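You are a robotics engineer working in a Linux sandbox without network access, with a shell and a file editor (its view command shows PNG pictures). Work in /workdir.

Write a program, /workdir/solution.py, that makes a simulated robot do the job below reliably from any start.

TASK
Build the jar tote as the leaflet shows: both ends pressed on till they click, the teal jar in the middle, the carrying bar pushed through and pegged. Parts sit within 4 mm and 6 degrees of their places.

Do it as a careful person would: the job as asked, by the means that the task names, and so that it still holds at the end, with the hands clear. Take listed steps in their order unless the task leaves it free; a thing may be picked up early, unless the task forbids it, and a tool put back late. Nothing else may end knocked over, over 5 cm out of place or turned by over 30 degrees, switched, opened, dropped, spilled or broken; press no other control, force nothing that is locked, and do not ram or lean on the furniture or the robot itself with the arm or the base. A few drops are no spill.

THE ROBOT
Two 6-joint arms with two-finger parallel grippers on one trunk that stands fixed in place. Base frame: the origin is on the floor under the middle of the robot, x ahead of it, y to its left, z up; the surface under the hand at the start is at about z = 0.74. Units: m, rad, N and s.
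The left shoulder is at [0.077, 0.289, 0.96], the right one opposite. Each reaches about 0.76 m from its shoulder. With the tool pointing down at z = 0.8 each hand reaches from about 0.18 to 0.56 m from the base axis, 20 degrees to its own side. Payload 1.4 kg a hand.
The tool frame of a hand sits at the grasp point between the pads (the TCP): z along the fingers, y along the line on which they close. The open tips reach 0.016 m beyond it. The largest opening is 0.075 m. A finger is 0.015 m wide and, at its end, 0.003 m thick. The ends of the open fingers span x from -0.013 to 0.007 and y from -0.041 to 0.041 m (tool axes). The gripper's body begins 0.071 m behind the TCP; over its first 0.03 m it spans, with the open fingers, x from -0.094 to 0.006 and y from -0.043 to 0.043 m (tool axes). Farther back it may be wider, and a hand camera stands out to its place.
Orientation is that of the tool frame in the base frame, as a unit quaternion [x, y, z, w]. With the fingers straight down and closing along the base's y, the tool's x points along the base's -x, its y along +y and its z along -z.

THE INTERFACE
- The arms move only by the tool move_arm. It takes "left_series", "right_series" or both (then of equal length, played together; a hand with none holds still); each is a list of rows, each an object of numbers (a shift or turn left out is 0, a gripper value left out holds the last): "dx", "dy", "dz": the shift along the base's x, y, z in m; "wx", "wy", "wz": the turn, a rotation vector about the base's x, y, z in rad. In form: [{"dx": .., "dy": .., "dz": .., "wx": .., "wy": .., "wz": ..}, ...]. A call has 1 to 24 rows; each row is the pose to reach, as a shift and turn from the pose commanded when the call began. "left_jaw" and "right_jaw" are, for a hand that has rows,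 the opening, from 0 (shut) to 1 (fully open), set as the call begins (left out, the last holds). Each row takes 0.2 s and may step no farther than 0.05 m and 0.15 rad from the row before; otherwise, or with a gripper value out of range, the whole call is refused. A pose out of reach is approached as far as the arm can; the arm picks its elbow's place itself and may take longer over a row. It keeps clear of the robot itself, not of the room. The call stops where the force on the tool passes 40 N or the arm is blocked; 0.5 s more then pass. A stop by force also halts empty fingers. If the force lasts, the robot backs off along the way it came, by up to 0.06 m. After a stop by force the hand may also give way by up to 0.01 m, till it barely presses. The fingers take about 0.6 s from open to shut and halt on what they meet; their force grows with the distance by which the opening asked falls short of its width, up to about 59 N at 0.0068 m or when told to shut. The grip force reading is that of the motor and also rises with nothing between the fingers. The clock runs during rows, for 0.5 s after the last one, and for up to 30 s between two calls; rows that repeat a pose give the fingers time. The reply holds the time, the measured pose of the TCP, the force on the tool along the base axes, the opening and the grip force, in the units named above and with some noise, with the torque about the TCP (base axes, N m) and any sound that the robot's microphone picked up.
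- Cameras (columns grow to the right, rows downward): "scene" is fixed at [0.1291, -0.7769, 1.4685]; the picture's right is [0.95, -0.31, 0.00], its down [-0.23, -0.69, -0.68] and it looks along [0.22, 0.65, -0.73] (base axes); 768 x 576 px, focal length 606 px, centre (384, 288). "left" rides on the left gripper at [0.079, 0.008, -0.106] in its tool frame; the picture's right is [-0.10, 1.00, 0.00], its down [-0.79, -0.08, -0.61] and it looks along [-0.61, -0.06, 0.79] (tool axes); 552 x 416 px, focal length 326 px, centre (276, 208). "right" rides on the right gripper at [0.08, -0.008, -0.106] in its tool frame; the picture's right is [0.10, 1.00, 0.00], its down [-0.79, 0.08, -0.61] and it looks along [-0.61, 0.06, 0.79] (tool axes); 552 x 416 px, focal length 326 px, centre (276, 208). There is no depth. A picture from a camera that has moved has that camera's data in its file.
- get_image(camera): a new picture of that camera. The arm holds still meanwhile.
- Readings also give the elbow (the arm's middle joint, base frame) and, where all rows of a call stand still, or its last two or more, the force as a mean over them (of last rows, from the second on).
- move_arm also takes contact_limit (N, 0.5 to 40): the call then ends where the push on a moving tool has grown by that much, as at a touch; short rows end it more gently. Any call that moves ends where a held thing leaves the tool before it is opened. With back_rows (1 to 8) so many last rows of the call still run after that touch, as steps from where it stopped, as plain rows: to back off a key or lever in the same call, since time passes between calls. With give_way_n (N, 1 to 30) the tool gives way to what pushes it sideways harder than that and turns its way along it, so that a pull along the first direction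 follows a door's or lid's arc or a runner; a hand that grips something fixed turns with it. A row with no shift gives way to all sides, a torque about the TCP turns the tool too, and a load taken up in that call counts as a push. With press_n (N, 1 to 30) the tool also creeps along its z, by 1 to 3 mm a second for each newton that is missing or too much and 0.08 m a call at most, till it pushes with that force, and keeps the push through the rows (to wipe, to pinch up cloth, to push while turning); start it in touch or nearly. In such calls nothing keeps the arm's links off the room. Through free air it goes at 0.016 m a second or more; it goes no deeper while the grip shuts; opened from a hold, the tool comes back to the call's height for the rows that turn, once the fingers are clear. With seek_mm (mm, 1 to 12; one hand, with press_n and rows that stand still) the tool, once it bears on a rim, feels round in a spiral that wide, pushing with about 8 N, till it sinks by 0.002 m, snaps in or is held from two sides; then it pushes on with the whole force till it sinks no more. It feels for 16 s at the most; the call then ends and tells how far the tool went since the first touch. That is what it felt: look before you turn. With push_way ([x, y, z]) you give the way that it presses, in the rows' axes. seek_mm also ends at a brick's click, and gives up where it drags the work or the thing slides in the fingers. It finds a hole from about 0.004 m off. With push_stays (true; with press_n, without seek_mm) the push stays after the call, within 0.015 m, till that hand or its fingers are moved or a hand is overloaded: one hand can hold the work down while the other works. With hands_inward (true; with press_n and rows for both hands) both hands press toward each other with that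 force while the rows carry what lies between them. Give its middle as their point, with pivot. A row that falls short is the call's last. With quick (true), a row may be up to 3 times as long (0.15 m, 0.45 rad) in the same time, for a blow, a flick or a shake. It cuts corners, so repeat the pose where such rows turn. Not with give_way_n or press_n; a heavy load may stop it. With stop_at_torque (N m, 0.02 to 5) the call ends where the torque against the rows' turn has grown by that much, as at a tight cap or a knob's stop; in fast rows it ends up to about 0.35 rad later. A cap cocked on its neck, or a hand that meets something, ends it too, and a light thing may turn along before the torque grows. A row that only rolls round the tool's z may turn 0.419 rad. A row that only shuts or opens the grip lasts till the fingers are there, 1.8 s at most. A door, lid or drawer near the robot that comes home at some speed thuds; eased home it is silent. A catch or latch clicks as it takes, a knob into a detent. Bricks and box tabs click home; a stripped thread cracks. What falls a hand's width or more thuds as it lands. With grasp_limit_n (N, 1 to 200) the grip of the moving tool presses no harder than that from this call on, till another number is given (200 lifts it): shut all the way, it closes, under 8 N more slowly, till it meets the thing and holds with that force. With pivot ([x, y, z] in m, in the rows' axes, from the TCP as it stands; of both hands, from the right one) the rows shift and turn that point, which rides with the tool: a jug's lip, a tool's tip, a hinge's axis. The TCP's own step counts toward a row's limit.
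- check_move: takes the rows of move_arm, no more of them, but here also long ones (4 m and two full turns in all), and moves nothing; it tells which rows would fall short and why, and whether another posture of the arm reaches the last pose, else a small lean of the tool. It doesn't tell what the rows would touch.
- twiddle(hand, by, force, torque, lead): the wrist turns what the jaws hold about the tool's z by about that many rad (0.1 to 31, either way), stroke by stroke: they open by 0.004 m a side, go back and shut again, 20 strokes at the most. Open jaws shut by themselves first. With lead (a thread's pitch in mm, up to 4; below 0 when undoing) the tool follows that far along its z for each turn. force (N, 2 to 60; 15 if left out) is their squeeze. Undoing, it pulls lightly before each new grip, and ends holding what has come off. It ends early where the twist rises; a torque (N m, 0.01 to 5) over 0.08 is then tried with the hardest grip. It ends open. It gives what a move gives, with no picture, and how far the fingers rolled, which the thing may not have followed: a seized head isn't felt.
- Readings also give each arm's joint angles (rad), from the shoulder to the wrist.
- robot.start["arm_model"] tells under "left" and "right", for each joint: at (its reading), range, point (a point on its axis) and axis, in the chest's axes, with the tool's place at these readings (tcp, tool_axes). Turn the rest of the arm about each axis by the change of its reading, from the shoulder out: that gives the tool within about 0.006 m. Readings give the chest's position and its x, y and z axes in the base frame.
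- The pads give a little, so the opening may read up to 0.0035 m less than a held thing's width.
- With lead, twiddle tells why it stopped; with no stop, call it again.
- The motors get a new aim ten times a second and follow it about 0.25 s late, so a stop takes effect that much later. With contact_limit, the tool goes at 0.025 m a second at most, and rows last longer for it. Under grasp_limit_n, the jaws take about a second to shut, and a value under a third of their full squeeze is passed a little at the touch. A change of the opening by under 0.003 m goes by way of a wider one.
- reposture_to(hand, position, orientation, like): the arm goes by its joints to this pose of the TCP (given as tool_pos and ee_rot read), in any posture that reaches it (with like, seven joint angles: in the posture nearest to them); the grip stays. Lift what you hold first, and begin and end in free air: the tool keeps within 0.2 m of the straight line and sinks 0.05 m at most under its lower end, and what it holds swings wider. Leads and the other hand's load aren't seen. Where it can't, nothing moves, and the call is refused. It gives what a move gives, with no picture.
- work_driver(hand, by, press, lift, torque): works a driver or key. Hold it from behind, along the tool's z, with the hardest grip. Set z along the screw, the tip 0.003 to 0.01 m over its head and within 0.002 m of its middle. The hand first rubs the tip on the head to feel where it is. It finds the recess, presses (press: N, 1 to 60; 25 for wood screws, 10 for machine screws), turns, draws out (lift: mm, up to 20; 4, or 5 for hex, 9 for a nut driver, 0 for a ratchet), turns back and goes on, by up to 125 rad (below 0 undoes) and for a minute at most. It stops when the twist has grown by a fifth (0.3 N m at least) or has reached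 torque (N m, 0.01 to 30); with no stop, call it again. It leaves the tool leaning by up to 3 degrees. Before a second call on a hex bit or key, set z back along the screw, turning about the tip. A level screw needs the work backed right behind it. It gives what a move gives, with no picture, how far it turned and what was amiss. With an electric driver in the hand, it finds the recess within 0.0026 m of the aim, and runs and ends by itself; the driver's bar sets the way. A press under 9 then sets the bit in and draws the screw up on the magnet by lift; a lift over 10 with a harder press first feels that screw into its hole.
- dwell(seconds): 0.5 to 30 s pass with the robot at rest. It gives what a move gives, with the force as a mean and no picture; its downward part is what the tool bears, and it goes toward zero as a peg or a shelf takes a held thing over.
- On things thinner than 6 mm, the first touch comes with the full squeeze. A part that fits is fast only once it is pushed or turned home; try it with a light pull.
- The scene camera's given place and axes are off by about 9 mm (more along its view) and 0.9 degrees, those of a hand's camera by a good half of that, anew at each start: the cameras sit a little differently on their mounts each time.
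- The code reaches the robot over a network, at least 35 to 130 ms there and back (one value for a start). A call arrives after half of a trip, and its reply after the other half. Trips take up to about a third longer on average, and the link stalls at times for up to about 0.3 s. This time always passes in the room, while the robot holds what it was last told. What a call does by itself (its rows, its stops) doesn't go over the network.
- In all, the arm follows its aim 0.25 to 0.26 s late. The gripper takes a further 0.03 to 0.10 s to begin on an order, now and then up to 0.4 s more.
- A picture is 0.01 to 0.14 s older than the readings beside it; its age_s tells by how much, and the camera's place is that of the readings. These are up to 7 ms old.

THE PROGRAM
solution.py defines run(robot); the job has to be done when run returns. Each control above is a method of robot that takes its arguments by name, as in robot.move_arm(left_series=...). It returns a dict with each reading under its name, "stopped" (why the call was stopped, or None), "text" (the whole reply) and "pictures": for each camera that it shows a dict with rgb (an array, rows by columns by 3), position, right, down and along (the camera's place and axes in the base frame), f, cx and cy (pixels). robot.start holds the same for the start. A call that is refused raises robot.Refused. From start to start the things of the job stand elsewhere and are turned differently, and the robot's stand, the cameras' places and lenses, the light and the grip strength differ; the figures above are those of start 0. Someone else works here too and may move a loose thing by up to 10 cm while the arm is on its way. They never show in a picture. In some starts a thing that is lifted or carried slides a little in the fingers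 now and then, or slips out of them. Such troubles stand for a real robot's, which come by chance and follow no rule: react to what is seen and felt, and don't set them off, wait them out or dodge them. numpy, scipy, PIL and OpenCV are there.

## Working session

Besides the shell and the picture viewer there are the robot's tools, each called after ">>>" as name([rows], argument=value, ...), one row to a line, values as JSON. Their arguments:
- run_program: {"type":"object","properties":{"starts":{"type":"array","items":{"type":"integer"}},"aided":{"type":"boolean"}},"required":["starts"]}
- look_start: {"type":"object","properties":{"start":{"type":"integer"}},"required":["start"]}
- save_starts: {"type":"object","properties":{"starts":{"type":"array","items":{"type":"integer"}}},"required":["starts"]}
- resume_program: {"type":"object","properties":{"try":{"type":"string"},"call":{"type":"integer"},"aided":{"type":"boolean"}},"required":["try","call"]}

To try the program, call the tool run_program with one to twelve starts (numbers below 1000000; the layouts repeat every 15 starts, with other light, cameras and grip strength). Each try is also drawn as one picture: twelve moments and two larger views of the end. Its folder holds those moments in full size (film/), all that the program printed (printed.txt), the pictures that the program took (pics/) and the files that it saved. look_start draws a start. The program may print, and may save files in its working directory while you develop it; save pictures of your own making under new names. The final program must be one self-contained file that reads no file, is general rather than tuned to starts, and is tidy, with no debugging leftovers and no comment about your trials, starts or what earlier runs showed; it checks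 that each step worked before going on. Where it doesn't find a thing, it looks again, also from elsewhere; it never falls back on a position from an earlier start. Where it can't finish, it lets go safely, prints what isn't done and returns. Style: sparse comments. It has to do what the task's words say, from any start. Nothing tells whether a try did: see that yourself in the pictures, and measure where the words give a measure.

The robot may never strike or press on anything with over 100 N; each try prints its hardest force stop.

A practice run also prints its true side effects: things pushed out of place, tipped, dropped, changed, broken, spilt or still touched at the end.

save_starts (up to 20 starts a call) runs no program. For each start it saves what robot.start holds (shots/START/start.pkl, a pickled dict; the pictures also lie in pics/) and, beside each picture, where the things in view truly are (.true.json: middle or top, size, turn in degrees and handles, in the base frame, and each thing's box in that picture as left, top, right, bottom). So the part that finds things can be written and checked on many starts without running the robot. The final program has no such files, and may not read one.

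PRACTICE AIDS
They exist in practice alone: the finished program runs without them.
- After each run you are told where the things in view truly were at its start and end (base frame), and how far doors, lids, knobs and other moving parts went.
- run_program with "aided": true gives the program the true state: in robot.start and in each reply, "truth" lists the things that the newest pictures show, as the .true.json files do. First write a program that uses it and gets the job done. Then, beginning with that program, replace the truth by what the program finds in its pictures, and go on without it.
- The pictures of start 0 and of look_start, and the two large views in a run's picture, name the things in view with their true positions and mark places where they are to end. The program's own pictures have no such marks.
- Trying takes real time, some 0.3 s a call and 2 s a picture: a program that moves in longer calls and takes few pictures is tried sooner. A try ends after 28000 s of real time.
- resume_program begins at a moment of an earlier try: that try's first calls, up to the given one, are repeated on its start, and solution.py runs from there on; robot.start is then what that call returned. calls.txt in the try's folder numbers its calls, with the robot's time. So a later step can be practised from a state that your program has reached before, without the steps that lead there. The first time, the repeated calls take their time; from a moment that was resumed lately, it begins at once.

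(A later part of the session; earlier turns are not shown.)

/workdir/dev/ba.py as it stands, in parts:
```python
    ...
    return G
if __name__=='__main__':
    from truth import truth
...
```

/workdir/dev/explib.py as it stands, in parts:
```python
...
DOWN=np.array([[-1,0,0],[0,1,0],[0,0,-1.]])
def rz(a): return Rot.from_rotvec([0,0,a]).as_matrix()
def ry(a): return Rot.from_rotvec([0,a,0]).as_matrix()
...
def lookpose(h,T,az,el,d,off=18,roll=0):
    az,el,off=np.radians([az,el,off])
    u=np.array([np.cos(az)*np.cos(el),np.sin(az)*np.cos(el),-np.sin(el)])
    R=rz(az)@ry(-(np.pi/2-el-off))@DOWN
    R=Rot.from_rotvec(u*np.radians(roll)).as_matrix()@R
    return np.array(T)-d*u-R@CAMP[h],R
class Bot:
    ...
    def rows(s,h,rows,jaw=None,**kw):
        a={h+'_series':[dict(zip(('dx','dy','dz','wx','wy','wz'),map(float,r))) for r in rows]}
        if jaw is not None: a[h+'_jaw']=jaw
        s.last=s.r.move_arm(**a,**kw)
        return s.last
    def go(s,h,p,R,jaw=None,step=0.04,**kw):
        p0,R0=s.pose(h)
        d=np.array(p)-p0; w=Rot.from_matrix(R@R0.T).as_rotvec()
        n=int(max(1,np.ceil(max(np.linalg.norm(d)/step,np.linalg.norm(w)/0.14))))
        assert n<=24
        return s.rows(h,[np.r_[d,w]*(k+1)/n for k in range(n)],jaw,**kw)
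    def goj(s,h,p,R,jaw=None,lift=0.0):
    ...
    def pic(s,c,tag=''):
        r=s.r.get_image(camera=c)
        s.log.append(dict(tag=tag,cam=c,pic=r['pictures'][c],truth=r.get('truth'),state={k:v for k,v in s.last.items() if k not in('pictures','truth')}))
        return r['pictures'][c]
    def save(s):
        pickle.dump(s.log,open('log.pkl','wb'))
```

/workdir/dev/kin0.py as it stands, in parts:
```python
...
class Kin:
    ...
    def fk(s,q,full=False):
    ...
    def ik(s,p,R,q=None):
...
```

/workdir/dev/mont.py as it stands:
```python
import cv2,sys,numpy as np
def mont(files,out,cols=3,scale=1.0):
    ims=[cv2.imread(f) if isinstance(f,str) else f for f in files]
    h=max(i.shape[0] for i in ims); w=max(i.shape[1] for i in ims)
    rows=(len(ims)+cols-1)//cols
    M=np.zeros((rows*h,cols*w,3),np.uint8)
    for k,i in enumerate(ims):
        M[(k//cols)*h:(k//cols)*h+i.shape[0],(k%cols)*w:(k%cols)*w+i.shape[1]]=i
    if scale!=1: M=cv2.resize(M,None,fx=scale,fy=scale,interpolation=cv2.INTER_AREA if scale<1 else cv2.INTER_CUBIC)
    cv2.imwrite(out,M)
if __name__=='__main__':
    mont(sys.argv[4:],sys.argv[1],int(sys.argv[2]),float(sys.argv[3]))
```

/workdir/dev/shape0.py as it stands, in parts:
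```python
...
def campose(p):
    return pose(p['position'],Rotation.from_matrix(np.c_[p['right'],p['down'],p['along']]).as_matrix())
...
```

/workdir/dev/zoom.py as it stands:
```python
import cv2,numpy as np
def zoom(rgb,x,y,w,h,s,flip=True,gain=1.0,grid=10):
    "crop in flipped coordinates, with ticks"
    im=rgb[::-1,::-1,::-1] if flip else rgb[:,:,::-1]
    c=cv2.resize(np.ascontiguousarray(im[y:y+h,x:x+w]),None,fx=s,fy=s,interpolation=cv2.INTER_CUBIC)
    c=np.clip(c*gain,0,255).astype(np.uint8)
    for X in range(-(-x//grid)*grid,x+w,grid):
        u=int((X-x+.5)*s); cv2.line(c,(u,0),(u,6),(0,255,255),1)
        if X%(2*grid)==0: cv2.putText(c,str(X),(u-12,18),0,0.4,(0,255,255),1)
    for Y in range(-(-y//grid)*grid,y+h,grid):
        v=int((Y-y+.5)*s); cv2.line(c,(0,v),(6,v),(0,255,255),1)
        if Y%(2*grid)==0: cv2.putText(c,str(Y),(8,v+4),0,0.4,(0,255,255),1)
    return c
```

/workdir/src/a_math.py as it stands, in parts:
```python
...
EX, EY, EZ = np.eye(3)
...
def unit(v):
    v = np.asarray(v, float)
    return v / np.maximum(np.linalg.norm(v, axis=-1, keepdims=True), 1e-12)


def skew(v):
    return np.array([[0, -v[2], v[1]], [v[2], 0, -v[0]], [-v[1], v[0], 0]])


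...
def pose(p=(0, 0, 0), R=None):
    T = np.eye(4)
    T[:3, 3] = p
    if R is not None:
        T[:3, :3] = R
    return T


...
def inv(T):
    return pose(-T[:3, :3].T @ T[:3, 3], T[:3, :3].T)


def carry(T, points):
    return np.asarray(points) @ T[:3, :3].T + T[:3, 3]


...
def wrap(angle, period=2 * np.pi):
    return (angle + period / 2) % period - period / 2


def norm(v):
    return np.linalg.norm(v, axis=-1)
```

```bash
cd /workdir/dev; export OMP_NUM_THREADS=1 OPENBLAS_NUM_THREADS=1; grep -v "^-\?0\.0" ../runs/008_start2/printed.txt | head -c 2500; python - <<'E'
import pickle,cv2,numpy as np
from mont import mont
from kin0 import *
np.set_printoptions(precision=1,suppress=True,linewidth=200)
L=pickle.load(open('../runs/008_start2/log.pkl','rb'))
D=[l for l in L if l['cam']=='right']
ims=[np.clip(255*(l['pic']['rgb'][::-1,::-1,::-1]/255.)**0.6,0,255).astype(np.uint8) for l in D]
mont(ims[:6],'m1.png',3)
O=pickle.load(open('../runs/008_start2/press.pkl','rb'))
for o in O[:2]:
    for z,r in o[::2]: print('%4.0f'%(z*1000),(np.array(r['right_tool_pos'])-o[0][1]['right_tool_pos'])*1000,r['right_force'],r['right_wrist_torque'],(np.array(r['right_joint angles'])-o[0][1]['right_joint angles'])[J]*1000)
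E
```

```text
[ 0.3046 -0.0912  1.0952] [[-0.0788 -0.9848  0.1547]
 [-0.4471  0.1736  0.8775]
 [-0.891   0.     -0.454 ]]
time: 30.7
left_tool_pos: [0.3302, 0.1327, 0.8829]
left_ee_rot: [-0.012, 1.0, -0.004, 0.0]
left_force: [0.5, -0.3, 0.1]
left_wrist_torque: [0.0, 0.02, 0.01]
left_grip_width: 0.0
left_grasp_force: 35.4
left_joint angles: [0.483, 0.374, 0.0, 1.772, 0.993, 1.564, 0.508]
left_elbow: [0.1626, 0.2424, 1.2032]
right_tool_pos: [0.3007, -0.1696, 0.7563]
right_ee_rot: [0.005, 1.0, 0.001, 0.001]
right_force: [0.3, 0.0, 1.7]
right_wrist_torque: [0.02, -0.01, -0.01]
right_grip_width: 0.0
right_grasp_force: 36.8
right_joint angles: [0.428, 0.517, 0.0, 2.168, 0.456, 1.569, 0.438]
right_elbow: [0.199, -0.2371, 1.1884]
right joints allow a turn about the tool's z of: [1.571, -2.618]
chest position: [0.0001, -0.0001, 0.9599]
chest axes: [[1.0, 0.0, 0.0], [0.0, 1.0, 0.0], [0.0, 0.0, 1.0]]
stopped in row 2 (right hand): the force on the tool changed by as much as was asked; the commanded pose now lies on the row's line, as far along as the tool got
time: 64.0
left_tool_pos: [0.3303, 0.1328, 0.8829]
left_ee_rot: [-0.012, 1.0, -0.004, 0.0]
left_force: [-0.1, 0.2, 0.3]
left_wrist_torque: [0.01, -0.01, 0.0]
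left_grip_width: 0.0
left_grasp_force: 36.0
left_joint angles: [0.483, 0.374, 0.0, 1.77, 0.993, 1.564, 0.508]
left_elbow: [0.1626, 0.2424, 1.2032]
right_tool_pos: [0.331, -0.1708, 0.7615]
right_ee_rot: [0.0, 0.967, 0.001, 0.255]
right_force: [-0.8, 0.4, 1.2]
right_wrist_torque: [-0.02, -0.05, 0.0]
right_grip_width: 0.0
right_grasp_force: 36.3
right_joint angles: [0.515, 0.309, 0.0, 2.539, -0.166, 1.813, 0.459]
right_elbow: [0.1462, -0.2475, 1.2103]
right joints allow a turn about the tool's z of: [1.571, -2.618]
chest position: [0.0001, -0.0001, 0.9599]
chest axes: [[1.0, 0.0, 0.0], [0.0, 1.0, 0.0], [0.0, 0.0, 1.0]]
stopped in row 2 (right hand): the force on the tool changed by as much as was asked; the commanded pose now lies on the row's line, as far along as the tool got
time: 97.6
left_tool_pos: [0.3303, 0.1327, 0.8829]
left_ee_rot: [-0.012, 1.0, -0.004, 0.0]
left_force: [0.1, 0.8, -0.1]
left_wrist_torque: [-0.01, 0.0, 0.0]
left_grip_width: 0.0
left_grasp_force: 35.9
left_joint angles: [0.483, 0.374, 0.0, 1.77, 0.993, 1.564, 0.508]
left_elbow: [0.1626, 0.2424, 1.2032]
right_tool_pos: [0.3026, -0.1678, 0.754]
right_ee_rot: [0.001, 0.979, 0.203, -0.004]
right_force: [-0.5, 0.8, 0.4]
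right_wrist_torque: [0.0, -0.01, 0.02]
right_grip_width: 0.0
right_grasp_force: 36.8
r   0 [0. 0. 0.] [0.3, 0.0, 1.7] [0.02, -0.01, -0.01] [0. 0. 0. 0. 0. 0.]
   0 [0.1 0.  0. ] [-0.1, -0.4, 0.6] [0.01, 0.0, -0.01] [ 0.  0. -2.  0.  0.  0.]
  -4 [ 0.2  0.  -0.2] [-0.5, -0.3, 2.7] [0.0, -0.03, -0.04] [0. 0. 0. 0. 0. 0.]
  -8 [ 0.2 -0.1 -0.3] [-0.6, -1.6, 7.0] [0.0, 0.0, -0.02] [0. 0. 0. 0. 0. 0.]
 -12 [ 0.   0.1 -0.4] [-0.6, -1.1, 10.2] [-0.04, 0.03, 0.0] [0. 1. 0. 0. 0. 0.]
 -16 [ 0.2 -0.1 -0.9] [-2.5, -2.6, 13.4] [-0.03, 0.0, -0.04] [ 0.  1. -2.  0.  0.  0.]
 -12 [ 0.2 -0.1 -0.7] [-1.6, -1.2, 9.8] [0.03, -0.03, -0.02] [ 0.  1. -2.  0.  0.  0.]
  -8 [ 0.1  0.1 -0.6] [-0.2, 0.3, 6.5] [-0.02, -0.05, -0.01] [ 0.  1. -2.  0.  0.  0.]
  -4 [ 0.1  0.2 -0.5] [0.3, -0.3, 3.3] [0.0, 0.04, 0.01] [ 0.  0. -2.  0.  0.  0.]
   0 [ 0.2  0.  -0.4] [0.9, -0.3, 1.0] [0.03, 0.02, 0.0] [ 0.  0. -2.  1.  0.  0.]
   4 [-0.9 -0.1  0.2] [-0.2, 0.6, -1.2] [0.03, -0.02, 0.02] [ 1.  0. -2.  7.  0.  0.]
   8 [-2.7 -1.1  3.2] [0.6, 0.3, -0.8] [0.03, -0.05, -0.01] [ 0. -9. -4. 22.  0.  0.]
  12 [-2.8 -1.2  7.3] [-0.7, 0.5, -1.7] [0.02, -0.02, 0.02] [  0. -23.  -4.  36.   0.   0.]
   0 [0. 0. 0.] [-0.8, 0.4, 1.2] [-0.02, -0.05, 0.0] [0. 0. 0. 0. 0. 0.]
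   0 [-0.1  0.4  0. ] [0.7, -0.1, 0.4] [0.03, -0.04, 0.02] [2. 0. 0. 0. 0. 0.]
  -4 [ 0.   0.1 -0.1] [-1.3, 0.0, 4.0] [-0.01, 0.04, 0.07] [ 2.  0.  0. -2.  0.  0.]
  -8 [ 0.1  0.3 -0.4] [-3.1, -1.6, 9.2] [0.0, 0.03, -0.02] [ 2.  2.  0. -3.  0.  0.]
 -12 [ 0.4  0.3 -0.8] [-5.9, -2.9, 15.9] [-0.03, -0.02, 0.04] [ 2.  3.  0. -7.  2.  0.]
 -16 [ 1.6  0.4 -1.1] [-8.7, -3.5, 22.5] [0.02, -0.08, 0.01] [  3.   7.   0. -12.   7.   2.]
 -12 [ 1.8  0.6 -0.9] [-6.5, -3.1, 15.4] [-0.02, -0.04, -0.05] [  3.   7.   0. -16.   9.   2.]
  -8 [ 2.3  0.4 -0.5] [-3.1, -0.7, 9.6] [0.03, -0.01, 0.02] [  3.   7.   0. -17.  11.   0.]
  -4 [ 2.5  0.5 -0.4] [-1.5, 0.0, 4.3] [0.02, -0.07, 0.0] [  3.   7.   0. -17.  11.   0.]
   0 [ 0.2 -0.7 -1.2] [1.4, 0.1, -1.2] [-0.01, -0.02, 0.0] [ 3.  5.  0. -3.  9.  0.]
   4 [-1.9 -1.9  1.1] [0.3, 0.6, -1.1] [-0.01, -0.08, -0.01] [ 3. -7.  0. 18.  9.  0.]
   8 [-3.3 -2.7  5.1] [0.1, 0.3, -1.3] [-0.03, 0.0, -0.04] [  2. -28.   0.  42.   9.   0.]
  12 [-4.  -3.2  8.7] [-0.3, 0.1, -1.0] [0.0, 0.0, 0.02] [  2. -45.  -3.  65.   9.   0.]
```

View /workdir/dev/m1.png

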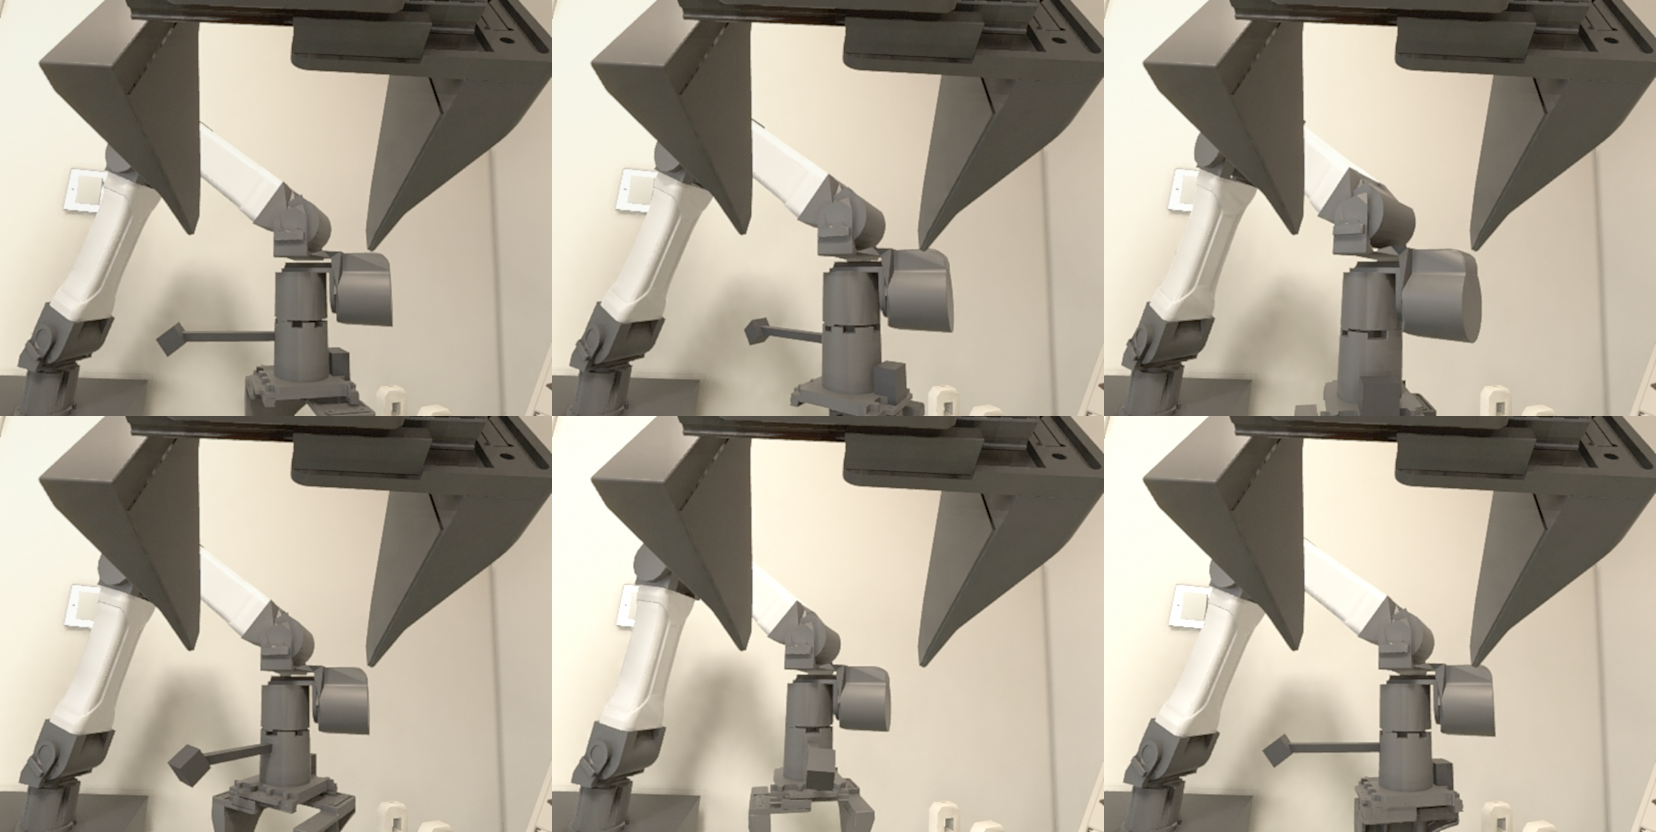

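```bash
cd /workdir/dev; export OMP_NUM_THREADS=1 OPENBLAS_NUM_THREADS=1; python - <<'E'
import pickle,cv2,numpy as np
from mont import mont
from zoom import zoom
from kin0 import *
np.set_printoptions(precision=2,suppress=True,linewidth=200)
d0=pickle.load(open('/workdir/shots/0/start.pkl','rb')); k=Kin(d0,'right')
O=pickle.load(open('../runs/008_start2/press.pkl','rb'))
for o in O:
    q0=np.array(o[1][1]['right_joint angles'])[J]; p0,R0=k.fk(q0); S=[];T=[]
    for z,r in o[1:17]:
        q=np.array(r['right_joint angles'])[J]; c=k.ik(p0+[0,0,z],R0,q0)[0]
        S.append(c-q); T.append(k.fk(q,True)[2].T@np.r_[r['right_force'],r['right_wrist_torque']])
    S=np.array(S);T=np.array(T); S-=S.mean(0);T-=T.mean(0)
    print('k',(S*T).sum(0)/(S*S).sum(0),'range',np.ptp(S,axis=0)*1000,np.ptp(T,axis=0))
L=pickle.load(open('../runs/005_start0/log.pkl','rb'))
D=[l for l in L if l['tag']=='jaw']
g=lambda im:(255*(im/255.)**0.6).astype(np.uint8)
mont([zoom(g(D[4]['pic']['rgb']),30,0,522,275,3,grid=10),zoom(g(D[2]['pic']['rgb']),30,0,522,275,3,grid=10)],'m1.png',1)
E
```

```text
k [424512.75    -53.56    -64.26    -18.79 -77216.15 -14797.49] range [ 0.   49.86  9.23 58.09  0.    0.  ] [0.44 2.59 1.62 1.27 0.26 0.13]
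k [ -9.43 -65.1    8.74  -9.74 -11.87  35.19] range [ 3.   64.78  8.55 68.32 11.    2.  ] [0.53 4.39 0.7  0.72 0.6  0.24]
k [-53.12 -61.04 -25.97 -20.14 -12.1  125.05] range [10.   48.93  2.3  55.23 19.    0.01] [0.8  3.06 1.15 1.2  0.73 0.12]
```

View /workdir/dev/m1.png

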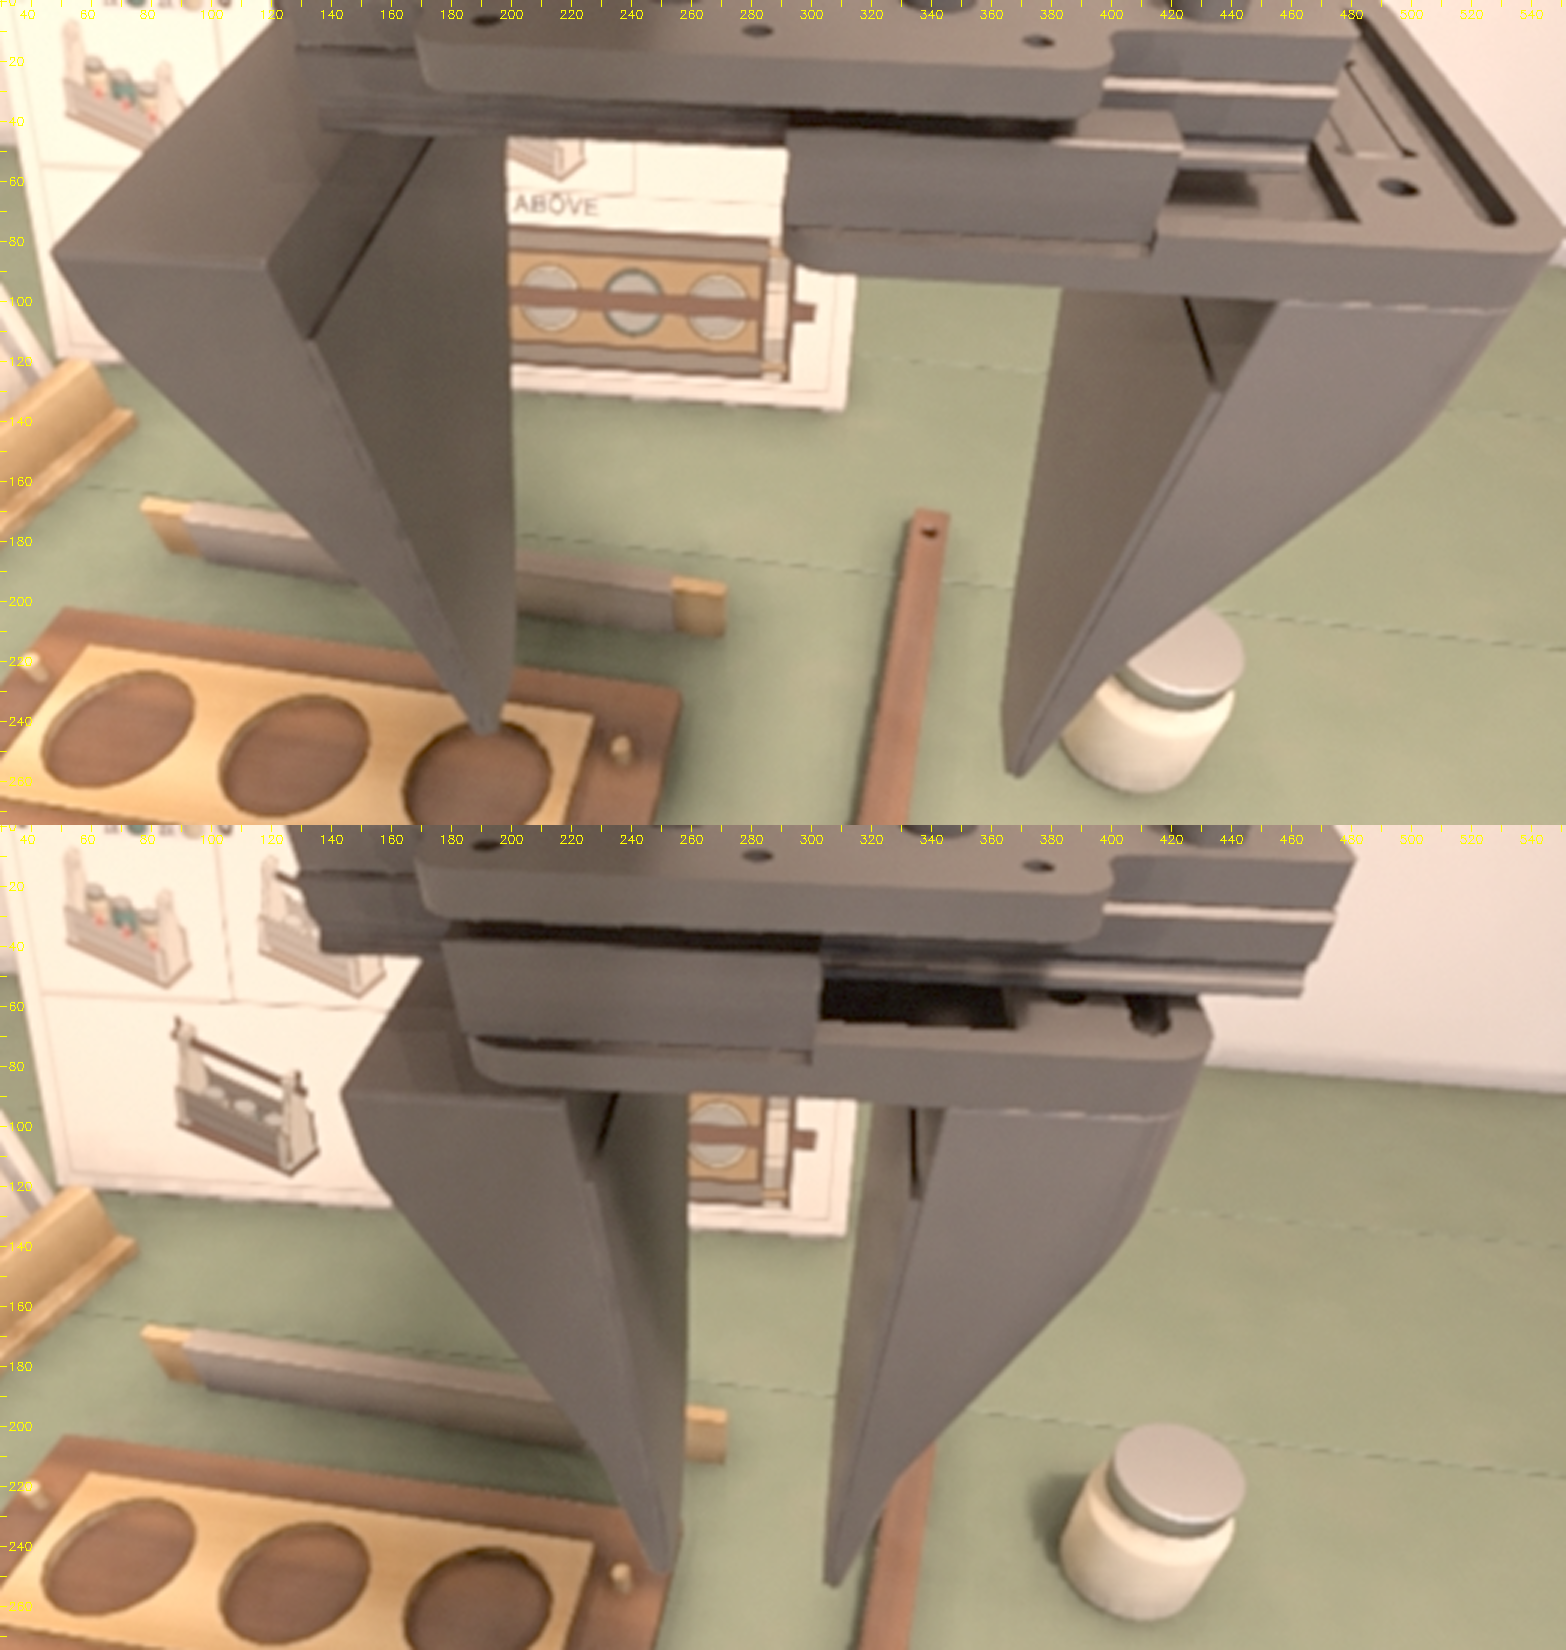

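```bash
cd /workdir/dev; export OMP_NUM_THREADS=1 OPENBLAS_NUM_THREADS=1; cat > tri.py <<'E'
from shape0 import *
import pickle
np.set_printoptions(precision=1,suppress=True,linewidth=200)
L=pickle.load(open('../runs/005_start0/log.pkl','rb'))
D=[l for l in L if l['tag']=='jaw']
l=D[4]; s=l['state']; M=inv(pose(s['right_tool_pos'],Rotation.from_quat(s['right_ee_rot']).as_matrix()))@campose(l['pic']); p=l['pic']
print(M[:3,3]*1000,np.round(M[:3,:3],3).tolist())
def ray(u,v): return M[:3,:3]@unit([((551-u)+.5-p['cx'])/p['f'],((415-v)+.5-p['cy'])/p['f'],1])
P={'a1':((48,84),(143,88)),'a2':((118,88),(217,92)),'a3':((133,112),(226,118)),'a4':((62,110),(151,113)),'a5':((172,208),(229,208)),'atip':((191,244),(251,249)),'aback':((200,228),(256,235)),
'b1':((533,103),(421,96)),'b2':((456,100),(345,94)),'b3':((436,130),(335,123)),'b4':((500,150),(403,140)),'b5':((402,222),(327,218)),'btip':((368,258),(307,253)),'bback':((363,238),(305,240)),'bpl':((291,84),(187,80)),'bpr':((552,78),(434,70)),'bcar':((292,43),(177,38))}
for k,(a,b) in P.items():
    sg=1 if k[0]=='a' else -1
    A=np.zeros((3,3));B=np.zeros(3)
    for uv,w in ((a,.0751),(b,.0221)):
        d=ray(*uv); Q=np.eye(3)-np.outer(d,d); A+=Q; B+=Q@(M[:3,3]-EY*sg*w/2)
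    print(k,np.linalg.solve(A,B)*1000)
E
python tri.py; python - <<'E'
import pickle,numpy as np
np.set_printoptions(precision=3,suppress=True,linewidth=200)
from kin0 import *
d=pickle.load(open('/workdir/shots/0/start.pkl','rb'))
for h in ('left','right'):
    k=Kin(d,h); q=k.ik(np.array([.33,.3 if h=='left' else -.3,.88]),np.array([[-1,0,0],[0,1,0],[0,0,-1.]]))[0]
    p,R,Jm,P,Ax=k.fk(q,True); print(h,q,p);print(np.c_[P,Ax]); print(k.rng.T)
print(d['arm_model']['left'])
E
```

```text
[  78.6   -7.3 -107.9] [[0.096, -0.787, -0.609], [0.995, 0.076, 0.059], [0.0, -0.612, 0.791]]
a1 [  4.4  24.2 -58.7]
a2 [  5.4   3.9 -59.4]
a3 [  5.6   2.5 -51.9]
a4 [  4.8  24.3 -50.9]
a5 [-8.4 11.3  9.8]
atip [ 7.9 -0.9 14.6]
aback [-2.6 -1.5 18.5]
b1 [  4.9 -25.  -61.2]
b2 [  6.3  -6.4 -61.7]
b3 [  6.1  -5.3 -52.6]
b4 [  5.1 -25.  -46.9]
b5 [  8.1  -8.1 -13. ]
btip [ 5.8 -3.1 17.6]
bback [-3.2 -1.9 18.6]
bpl [  4.6  33.5 -62.3]
bpr [  3.7 -26.1 -67.3]
bcar [  4.4  33.7 -72.5]
left [0.    0.233 1.971 0.938 1.571 0.   ] [0.33 0.3  0.88]
[[ 0.06   0.3    0.919  0.     0.    -1.   ]
 [ 0.08   0.3    0.96   0.     1.     0.   ]
 [ 0.141  0.3    1.217  0.     1.     0.   ]
 [ 0.374  0.3    1.12   0.     1.     0.   ]
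 [ 0.414  0.3    1.046  1.    -0.     0.   ]
 [ 0.374  0.3    1.011  0.     0.     1.   ]]
[[-2.583 -1.536  0.035 -1.536  0.035 -2.059]
 [ 3.019  2.059  3.054  1.536  3.107  2.059]]
right [-0.     0.233  1.971  0.938  1.571 -0.   ] [ 0.33 -0.3   0.88]
[[ 0.06  -0.3    0.919  0.     0.     1.   ]
 [ 0.08  -0.3    0.96   0.     1.     0.   ]
 [ 0.141 -0.3    1.217  0.     1.    -0.   ]
 [ 0.374 -0.3    1.12   0.     1.     0.   ]
 [ 0.413 -0.3    1.046 -1.     0.    -0.   ]
 [ 0.374 -0.3    1.011  0.    -0.    -1.   ]]
[[-2.583 -1.536  0.035 -1.536  0.035 -2.059]
 [ 3.019  2.059  3.054  1.536  3.107  2.059]]
{'at': [0.55344, 0.2892, 0.0, 1.57795, 1.26728, 1.56224, 0.5503], 'range': [[-2.58309, 3.01942], [-1.53589, 2.05949], [0.0, 0.0], [0.03491, 3.05433], [-1.53589, 1.53589], [0.03491, 3.10669], [-2.05949, 2.05949]], 'point': [[0.06, 0.3, -0.0409], [0.077, 0.2895, 0.0], [0.077, 0.2895, 0.0], [0.141, 0.2499, 0.253], [0.3553, 0.1176, 0.2389], [0.3894, 0.0965, 0.1652], [0.3558, 0.1169, 0.1296]], 'axis': [[0.0, 0.0, -1.0], [0.5255, 0.8508, 0.0], [0.0, 0.0, 0.0], [0.5255, 0.8508, 0.0], [0.5255, 0.8508, 0.0], [0.8507, -0.5255, 0.0071], [-0.0015, 0.011, 0.9999]], 'slides': [False, False, False, False, False, False, False], 'tcp': [0.312, 0.1156, -0.0015], 'tool_axes': [[-1.0, 0.0032, -0.0016], [0.0032, 0.9999, -0.011], [0.0015, -0.011, -0.9999]]}
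```

```bash
cd /workdir; cat > src/b_chain.py <<'E'
# ---------------------------------------------------------------- kinematics

JOINTS = [0, 1, 3, 4, 5, 6]
HOME = np.array([0, 0, 1, 1, 1, 0]) * np.pi / 2
AXES = np.array([EZ, EY, EY, EY, EX, EZ])


def swing(axis, point, angles):
    k = skew(axis)
    angles = np.asarray(angles)[..., None, None]
    T = np.zeros(angles.shape[:-2] + (4, 4))
    T[..., :3, :3] = np.eye(3) + np.sin(angles) * k + (1 - np.cos(angles)) * (k @ k)
    T[..., :3, 3] = point - T[..., :3, :3] @ point
    T[..., 3, 3] = 1
    return T


class Chain:
    """One arm's joints, counted from the posture with the upper arm up and the tool down."""

    def __init__(self, start, hand):
        model = start["arm_model"][hand]
        chest = pose(start["chest position"], np.transpose(start["chest axes"]))
        at = np.array(model["at"])[JOINTS]
        self.first = chest @ pose(model["tcp"], Rotation.from_matrix(np.transpose(model["tool_axes"])).as_matrix())
        moved, points, sense = np.eye(4), [], []
        for i, j in enumerate(JOINTS):
            axis, point = chest[:3, :3] @ unit(model["axis"][j]), carry(chest, model["point"][j])
            points.append(carry(moved, point))
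            sense.append(np.sign(moved[:3, :3] @ axis @ AXES[i]))
            moved = moved @ swing(axis, point, HOME[i] - at[i])
        self.points = np.array(points)
        self.points[:, 1] = points[0][1]
        self.points[4:] = (points[5][0], points[0][1], points[4][2])
        self.home = pose((moved @ self.first)[:3, 3], np.diag([-1.0, 1.0, -1.0]))
        self.wrist = carry(inv(self.home), self.points[4])
        ends = (np.array(model["range"])[JOINTS].T - HOME) * sense
        self.low, self.high = ends.min(0), ends.max(0)

    def links(self, q):
        frames = [swing(AXES[0], self.points[0], q[..., 0])]
        for i in range(1, 6):
            frames.append(frames[-1] @ swing(AXES[i], self.points[i], q[..., i]))
        return np.stack(frames, -3)

    def tool(self, q):
        return self.links(q)[..., 5, :, :] @ self.home

    def twists(self, q):
        """Each joint's motion as shift and turn about the base origin, one column a joint."""
        frames = self.links(q)
        axes = np.einsum("...jab,jb->...ja", frames[..., :3, :3], AXES)
        points = np.einsum("...jab,jb->...ja", frames[..., :3, :3], self.points) + frames[..., :3, 3]
        return np.concatenate([np.cross(points, axes), axes], -1).swapaxes(-1, -2)

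    def weight(self, q, load=0.0):
        """Gravity torque on each joint."""
        frames, twists, p = self.links(q), self.twists(q), self.points
        lumps = [(1, 1.2, (p[1] + p[2]) / 2), (2, 1.0, (p[2] + p[3]) / 2), (3, 0.45, p[4] + 0.04 * EX),
                 (4, 0.4, p[4] - 0.035 * EZ), (5, 0.6, p[4] - 0.076 * EZ), (5, load, self.home[:3, 3])]
        torque = np.zeros(q.shape)
        for link, mass, point in lumps:
            at = frames[..., link, :3, :3] @ point + frames[..., link, :3, 3]
            rise = twists[..., 2, :] + twists[..., 3, :] * at[..., 1:2] - twists[..., 4, :] * at[..., :1]
            torque[..., :link + 1] -= 9.81 * mass * rise[..., :link + 1]
        return torque

    def solve(self, T):
        """Joint angles for tool poses, NaN where the arm is too short."""
        planar = (self.points - self.points[0]) @ np.array([1, 0, 1j])
        upper, fore, hand = np.diff(planar[1:5])
        wrist = T[..., :3, :3] @ self.wrist + T[..., :3, 3] - self.points[0]
        turn = np.arctan2(wrist[..., 1], wrist[..., 0])
        R = swing(EZ, np.zeros(3), -turn)[..., :3, :3] @ T[..., :3, :3] @ self.home[:3, :3].T
        pitch = np.arctan2(R[..., 0, 2], R[..., 2, 2])
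        span = norm(wrist[..., :2]) + 1j * wrist[..., 2] - planar[1] - hand * np.exp(-1j * pitch)
        cosine = (abs(span) ** 2 - abs(upper) ** 2 - abs(fore) ** 2) / (2 * abs(upper * fore))
        bend = np.arccos(np.clip(cosine, -1, 1))
        elbow = bend + np.angle(fore / upper)
        shoulder = np.angle((upper + fore * np.exp(-1j * elbow)) / span)
        q = np.stack([turn, shoulder, elbow, wrap(pitch - shoulder - elbow), -np.arcsin(np.clip(R[..., 1, 2], -1, 1)),
                      np.arctan2(R[..., 1, 0], R[..., 1, 1])], -1)
        return np.where((abs(cosine) < 1)[..., None], q, np.nan)

E
cat > dev/build.py <<'E'
import glob,sys
def text(upto='z'):
    return "\n".join(open(f).read().rstrip('\n')+"\n\n" for f in sorted(glob.glob('/workdir/src/*.py')) if f.split('/')[-1][0]<=upto).replace('\n\n\n\n','\n\n\n').rstrip('\n')+'\n'
if __name__=='__main__':
    t=text()
    open('/workdir/dev/core.py','w').write(t)
    for f in sys.argv[1:]: t+='\n\n'+open(f).read()
    open('/workdir/solution.py','w').write(t)
    print(t.count('\n'),'lines')
E
export OMP_NUM_THREADS=1 OPENBLAS_NUM_THREADS=1; python dev/build.py; cd dev; python - <<'E'
from core import *
import pickle,time
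np.set_printoptions(precision=4,suppress=True,linewidth=200)
L=pickle.load(open('../runs/005_start13/log.pkl','rb'))
for st in (0,1,4,13):
  d=pickle.load(open(f'/workdir/shots/{st}/start.pkl','rb'))
  for h in HANDS:
    c=Chain(d,h)
    if st==0: print(c.points,c.home[:3,3],c.wrist,c.low,c.high)
    q=np.random.default_rng(0).uniform(c.low*.8,c.high*.8,(1000,6))
    t=time.time(); q2=c.solve(c.tool(q)); e=np.abs(q2-q).max(1)
    E=[]
    for l in L:
        s=l['state']; T=pose(s[h+'_tool_pos'],Rotation.from_quat(s[h+'_ee_rot']).as_matrix()); E.append(np.abs(c.solve(T))-np.abs(np.array(s[h+'_joint angles'])[JOINTS]-HOME))
    print(st,h,(e<1e-9).mean(),np.mean(E,0)*1000,np.std(E,0)*1000,c.weight(c.solve(c.first)))
E
```

```text
187 lines
[[0.06   0.3001 0.9191]
 [0.08   0.3001 0.96  ]
 [0.08   0.3001 1.224 ]
 [0.325  0.3001 1.284 ]
 [0.325  0.3001 1.21  ]
 [0.325  0.3001 1.21  ]] [0.281  0.3001 1.0437] [-0.044  -0.     -0.1664] [-3.0194 -1.5359 -1.5359 -3.1067 -1.5359 -2.0595] [ 2.5831  2.0595  1.4835 -0.0349  1.5359  2.0595]
0 left 0.854 [ 0.1554  1.3848  0.2699 -0.8055  0.6651 -0.0037] [0.514  1.1505 1.9982 1.3871 1.239  1.0011] [ 0.      7.2584  5.0061  0.1883  0.005  -0.    ]
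[[ 0.06   -0.2999  0.9191]
 [ 0.08   -0.2999  0.96  ]
 [ 0.08   -0.2999  1.224 ]
 [ 0.325  -0.2999  1.284 ]
 [ 0.325  -0.2999  1.21  ]
 [ 0.325  -0.2999  1.21  ]] [ 0.281  -0.2999  1.0437] [-0.044  -0.     -0.1663] [-2.5831 -1.5359 -1.5359 -3.1067 -1.5359 -2.0595] [ 3.0194  2.0595  1.4835 -0.0349  1.5359  2.0595]
0 right 0.855 [ 0.0649 -0.0094  0.2225  0.2179 -0.0261  0.4381] [0.9118 1.0236 1.3958 1.2813 0.9842 1.131 ] [ 0.      7.6105  5.0073  0.187  -0.0032  0.    ]
1 left 0.855 [ 0.0455  1.3131 -0.3939 -0.9273  0.6455  0.0939] [0.5699 1.3385 1.9321 1.3958 1.2512 1.0117] [ 0.      7.4608  4.9986  0.189  -0.0021 -0.    ]
1 right 0.855 [-0.1263  0.2172  0.453  -0.2131 -0.0266  0.2375] [0.8936 1.0376 1.6364 1.3637 0.9812 0.999 ] [0.     5.5858 5.0042 0.1902 0.0082 0.    ]
4 left 0.854 [-0.0404  1.3378 -0.2069 -0.9127  0.6526 -0.1021] [0.5025 1.2375 1.9581 1.3772 1.2454 1.0045] [0.     6.2726 5.0062 0.1824 0.006  0.    ]
4 right 0.854 [-0.0836  0.2011  0.1459 -0.4516 -0.0284  0.3183] [0.9056 1.0372 1.6997 1.3342 0.9861 1.1   ] [0.     7.3984 5.0034 0.1851 0.003  0.    ]
13 left 0.855 [ 0.2667  1.1883 -0.95   -0.9873  0.6322  0.484 ] [0.9424 1.7965 1.857  1.424  1.2613 1.1391] [ 0.      6.5371  4.9331  0.1484  0.0015 -0.    ]
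13 right 0.855 [-0.3135  0.2252  0.8636 -0.8315 -0.0154 -0.0358] [1.138  1.2051 2.1863 1.4664 0.9748 0.9687] [ 0.      6.4571  4.9319  0.1752 -0.004   0.    ]
```

```bash
cd /workdir; cat > dev/x_stroke.py <<'E'
import pickle,sys
sys.path.insert(0,'/workdir/dev')
from explib import Bot,DOWN,lookpose,rx,ry,rz
def run(robot):
    b=Bot(robot)
    b.go('left',[0.3,0.3,.96],DOWN); b.go('right',[0.3,-0.3,.96],DOWN)
    if robot.start['truth'] and abs(robot.start['left_tool_pos'][0]-.312)<1e-3:
        b.goj('left',[.33,.13,.95],DOWN)
        p,R=lookpose('right',[.36,.12,.99],85,12,.24,off=24)
        b.goj('right',p,R)
        for a in (0,-45,-90,45,90):
            b.goj('left',[.36-.03*np.cos(np.radians(a)),.13-.03*np.sin(np.radians(a)),.95],rz(np.radians(a))@DOWN); b.pic('right','l%d'%a)
        b.goj('left',[.33,.13,.95],DOWN,jaw=0); b.rows('left',[np.zeros(6)]*4); b.pic('right','shut')
        b.goj('right',[0.3,-0.3,.96],DOWN); b.save()
    b.goj('left',[.40,.12,.95],ry(-.3)@DOWN); b.goj('right',[.40,-.12,.86],ry(-.1)@DOWN)
    C={h:Chain(robot.start,h) for h in HANDS}
    def read(): return {h:C[h].solve(pose(*b.pose(h))) for h in HANDS}
    aim=read(); D=np.array([5.5,13.5,9.5,8,8,7])*.001
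    def send(path):
        a={}
        for h in HANDS:
            T0=C[h].tool(aim[h]); a[h+'_series']=[dict(zip(('dx','dy','dz','wx','wy','wz'),map(float,gap(T0,C[h].tool(c))))) for c in path[h]]; aim[h]=path[h][-1]
        b.last=robot.move_arm(**a)
    q0=read(); out={}
    S=np.array([1,1,-1,1,1,1])
    for name,back,prof in (('b8 step',8,[1]),('b20 step',20,[1]),('b20 x3',20,[.5,.85,1]),('b40 step',40,[1]),('b40 x4',40,[.25,.5,.75,1]),('b40 ease',40,[.5,.8,.95,1]),('b80 x2',80,[.5,1])):
        R=[]
        for k in range(14):
            off=(k%7-3)*.0007
            path={}
            for h in HANDS:
                lo=q0[h]-S*(back*.001+D); hi=q0[h]+S*(D+off); n=1 if back<50 else 2
                path[h]=[aim[h]+(lo-aim[h])*(i+1)/n for i in range(n)]+[lo,lo]+[lo+(hi-lo)*f for f in prof]+[hi]
            send(path); r=read(); R.append([(r[h]-q0[h])*S-off for h in HANDS])
        R=np.array(R)*1000; out[name]=R
        print('%-9s'%name,' '.join('%5.1f'%v for v in R.mean(0).ravel()),'|',' '.join('%3.1f'%v for v in R.std(0).ravel()))
E
python dev/build.py dev/x_stroke.py
```

```text
225 lines
```

>>> run_program(starts=[0,5], aided=true)

```text
start 0: the program ran to its end; ended at 212 s after 118 calls; force stops 0; side effects: none; picture: runs/009_start0/film.png
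truly, at the start (base frame, m): tote floor middle [0.384, -0.024, 0.751], turned -91.0 degrees; turned peg middle [0.24, -0.507, 0.766], turned 113.0 degrees; turned peg middle [0.31, -0.492, 0.766], turned 152.0 degrees; side slat middle [0.481, -0.038, 0.754], turned -93.0 degrees; side slat middle [0.293, 0.004, 0.754], turned -90.0 degrees; side slat middle [0.237, 0.205, 0.754], turned -94.0 degrees; side slat middle [0.396, 0.268, 0.754], turned 96.0 degrees; painted jar middle [0.447, -0.324, 0.77], turned -41.0 degrees; painted jar middle [0.257, -0.313, 0.77], turned 3.0 degrees; painted jar middle [0.33, -0.315, 0.77], turned -101.0 degrees; carrying bar middle [0.402, -0.235, 0.748], turned -5.0 degrees; tote end middle [0.519, 0.258, 0.833], turned -99.0 degrees; tote end middle [0.508, 0.189, 0.833], turned -99.0 degrees; slotted stand middle [0.513, 0.224, 0.758], turned -99.0 degrees; peg block middle [0.295, -0.405, 0.754], turned -90.0 degrees; leaflet middle [0.713, 0.013, 0.873], turned -87.0 degrees
truly, at the end (base frame, m): tote floor middle [0.384, -0.024, 0.751], turned -91.0 degrees; turned peg middle [0.24, -0.507, 0.766], turned 113.0 degrees; turned peg middle [0.31, -0.492, 0.766], turned 152.0 degrees; side slat middle [0.481, -0.038, 0.754], turned -93.0 degrees; side slat middle [0.293, 0.004, 0.754], turned -90.0 degrees; side slat middle [0.237, 0.205, 0.754], turned -94.0 degrees; side slat middle [0.396, 0.268, 0.754], turned 96.0 degrees; painted jar middle [0.447, -0.324, 0.77], turned -41.0 degrees; painted jar middle [0.257, -0.313, 0.77], turned 3.0 degrees; painted jar middle [0.33, -0.315, 0.77], turned -101.0 degrees; carrying bar middle [0.402, -0.235, 0.748], turned -5.0 degrees; tote end middle [0.519, 0.258, 0.833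], turned -99.0 degrees; tote end middle [0.508, 0.189, 0.833], turned -99.0 degrees; slotted stand middle [0.513, 0.224, 0.758], turned -99.0 degrees; peg block middle [0.295, -0.405, 0.754], turned -90.0 degrees; leaflet middle [0.713, 0.013, 0.873], turned -87.0 degrees
b8 step    -1.5 -13.0  -8.1  -2.4   6.8  -3.6   1.7   5.7  -0.9  -9.0  -6.0  -7.7 | 2.7 3.9 7.5 5.2 1.6 2.4 1.9 2.1 3.5 3.0 2.2 2.0
b20 step   -2.0 -12.2  -3.8   0.7   4.6  -3.5   0.1   0.9  -9.0 -15.9  -3.9  -8.1 | 2.5 4.5 7.5 4.9 2.1 2.6 3.5 4.9 7.3 5.2 2.7 3.4
b20 x3      0.8 -10.0  -3.6   0.3   2.6  -4.1   2.1   4.1  -6.7 -17.8  -4.0 -10.8 | 2.1 3.7 4.6 3.3 2.2 2.1 1.7 3.7 4.1 3.5 2.2 2.5
b40 step    2.7  -8.2  -1.8  -2.7   0.1  -5.5  -0.8   4.5 -10.1 -22.9  -3.0 -10.0 | 2.6 4.4 10.4 8.4 2.0 3.0 3.8 5.0 8.2 6.0 1.8 4.1
b40 x4      0.2  -5.5  -1.3  -0.3   0.8  -3.0   2.5   1.3 -17.1 -25.8  -3.0 -11.9 | 1.0 3.9 5.6 4.1 1.7 2.1 1.9 3.4 5.6 4.2 1.8 3.1
b40 ease    1.5  -2.6   3.5   2.4  -0.2  -3.1   2.5   0.4 -19.5 -28.8  -3.2 -13.2 | 2.0 3.3 5.8 3.5 1.4 2.2 1.5 2.5 4.3 3.5 2.2 1.5
b80 x2      0.9  -3.6  -1.3  -1.6  -0.2  -1.8   2.5  -2.1 -26.1 -33.4  -2.2 -13.8 | 3.5 6.2 8.3 5.9 2.1 3.1 2.4 3.4 5.8 5.1 1.5 3.0

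start 5: the program ran to its end; ended at 188 s after 102 calls; force stops 0; side effects: none; picture: runs/009_start5/film.png
truly, at the start (base frame, m): tote floor middle [0.443, 0.0, 0.751], turned 85.0 degrees; turned peg middle [0.26, -0.102, 0.766], turned -31.0 degrees; turned peg middle [0.326, -0.102, 0.766], turned -88.0 degrees; side slat middle [0.547, -0.019, 0.754], turned -91.0 degrees; side slat middle [0.593, 0.04, 0.754], turned -86.0 degrees; side slat middle [0.32, 0.291, 0.754], turned -90.0 degrees; side slat middle [0.354, 0.331, 0.754], turned 92.0 degrees; painted jar middle [0.517, -0.261, 0.77], turned 152.0 degrees; painted jar middle [0.317, -0.278, 0.77], turned 114.0 degrees; painted jar middle [0.43, -0.247, 0.77], turned -84.0 degrees; carrying bar middle [0.477, -0.174, 0.748], turned -2.0 degrees; tote end middle [0.503, 0.318, 0.833], turned -102.0 degrees; tote end middle [0.488, 0.25, 0.833], turned -102.0 degrees; slotted stand middle [0.496, 0.284, 0.758], turned -102.0 degrees; peg block middle [0.345, -0.355, 0.754], turned -90.0 degrees; leaflet middle [0.743, 0.004, 0.873], turned -92.0 degrees
truly, at the end (base frame, m): tote floor middle [0.443, 0.0, 0.751], turned 85.0 degrees; turned peg middle [0.26, -0.102, 0.766], turned -31.0 degrees; turned peg middle [0.326, -0.102, 0.766], turned -88.0 degrees; side slat middle [0.547, -0.019, 0.754], turned -91.0 degrees; side slat middle [0.593, 0.04, 0.754], turned -86.0 degrees; side slat middle [0.32, 0.291, 0.754], turned -90.0 degrees; side slat middle [0.354, 0.331, 0.754], turned 92.0 degrees; painted jar middle [0.517, -0.261, 0.77], turned 152.0 degrees; painted jar middle [0.317, -0.278, 0.77], turned 114.0 degrees; painted jar middle [0.43, -0.247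, 0.77], turned -84.0 degrees; carrying bar middle [0.477, -0.174, 0.748], turned -2.0 degrees; tote end middle [0.503, 0.318, 0.833], turned -102.0 degrees; tote end middle [0.488, 0.25, 0.833], turned -102.0 degrees; peg block middle [0.345, -0.355, 0.754], turned -90.0 degrees; slotted stand middle [0.496, 0.284, 0.758], turned -102.0 degrees; leaflet middle [0.743, 0.004, 0.873], turned -92.0 degrees
b8 step     2.1  12.9   5.3  -8.8   6.1   1.9   2.7  25.0  24.8  -2.1  -7.4  -0.7 | 2.3 4.4 6.4 4.3 2.3 3.4 2.5 4.4 8.3 5.7 2.2 2.9
b20 step    1.9  13.9   6.3 -10.0   3.9   2.6   2.7  25.4  26.2  -2.6  -8.2  -2.3 | 2.4 3.7 7.1 6.3 1.9 3.4 1.9 3.2 3.7 3.1 1.7 2.5
b20 x3      0.4  16.8   7.4  -9.7   4.7   4.1   4.1  26.3  21.7  -9.0  -8.2  -2.2 | 1.9 3.1 4.1 3.9 1.5 1.4 1.7 2.2 3.5 2.7 1.4 2.4
b40 step   -1.1  12.9  -2.3 -16.7   5.1   6.2   6.2  21.8  14.7 -13.6  -7.5  -6.7 | 5.2 5.7 8.3 4.9 2.5 5.3 3.9 5.1 8.9 7.4 2.1 4.6
b40 x4      0.2  21.3   9.1 -10.6   3.6   4.4   4.2  25.5  16.3 -14.3  -7.0  -6.5 | 1.4 2.9 4.8 4.6 1.7 1.5 1.9 3.3 6.0 5.5 2.0 2.2
b40 ease    1.1  21.7   7.8 -11.9   3.0   5.2   4.1  24.1  13.1 -17.4  -7.3  -6.6 | 2.1 3.1 5.7 5.0 1.6 1.4 2.2 3.0 3.4 2.9 1.9 3.0
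b80 x2      1.5  26.5  10.4 -15.4   3.8   3.1   2.6  21.0   6.3 -22.0  -4.5  -6.1 | 3.4 5.1 6.2 5.2 2.5 3.0 2.9 4.0 7.9 5.1 2.2 3.0
```

```bash
cd /workdir; cat > dev/x_stroke.py <<'E'
import pickle,sys
sys.path.insert(0,'/workdir/dev')
from explib import Bot,DOWN,lookpose,rx,ry,rz
def run(robot):
    b=Bot(robot)
    b.go('left',[0.3,0.3,.96],DOWN); b.go('right',[0.3,-0.3,.96],DOWN)
    b.goj('left',[.40,.15,.95],ry(-.3)@DOWN); b.goj('right',[.40,-.15,.86],ry(-.1)@DOWN)
    out={}
    def send(rows,**kw):
        a={h+'_series':[dict(zip(('dx','dy','dz','wx','wy','wz'),map(float,r))) for r in rows] for h in HANDS}
        b.last=robot.move_arm(**a,**kw)
        return [pose(*b.pose(h)) for h in HANDS]
    z=np.array([0,0,.001,0,0,0])
    for name,rows in (('still',[0]),('up12',[12,12,0]),('up12slow',[6,12,9,6,4,2,0]),('up30',[15,30,20,10,5,0]),('still2',[0]),('up30veryslow',[15,30,20,14,12,10,8,7,6,5,4,3,2,1,0])):
        out[name]=[send([z*r for r in rows]) for k in range(16)]
    out['back']=[send([z*15,z*30]) and send([-z*10,-z*20,-z*25,-z*30]) for k in range(16)]
    pickle.dump(out,open('log.pkl','wb'))
E
python dev/build.py dev/x_stroke.py; cd dev; python - <<'E'
import pickle,cv2,numpy as np
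from mont import mont
L=pickle.load(open('../runs/009_start0/log.pkl','rb'))
ims=[np.clip(255*(l['pic']['rgb'][::-1,::-1,::-1]/255.)**0.6,0,255).astype(np.uint8) for l in L]
mont(ims[:6],'m1.png',3)
E
```

```text
206 lines
```

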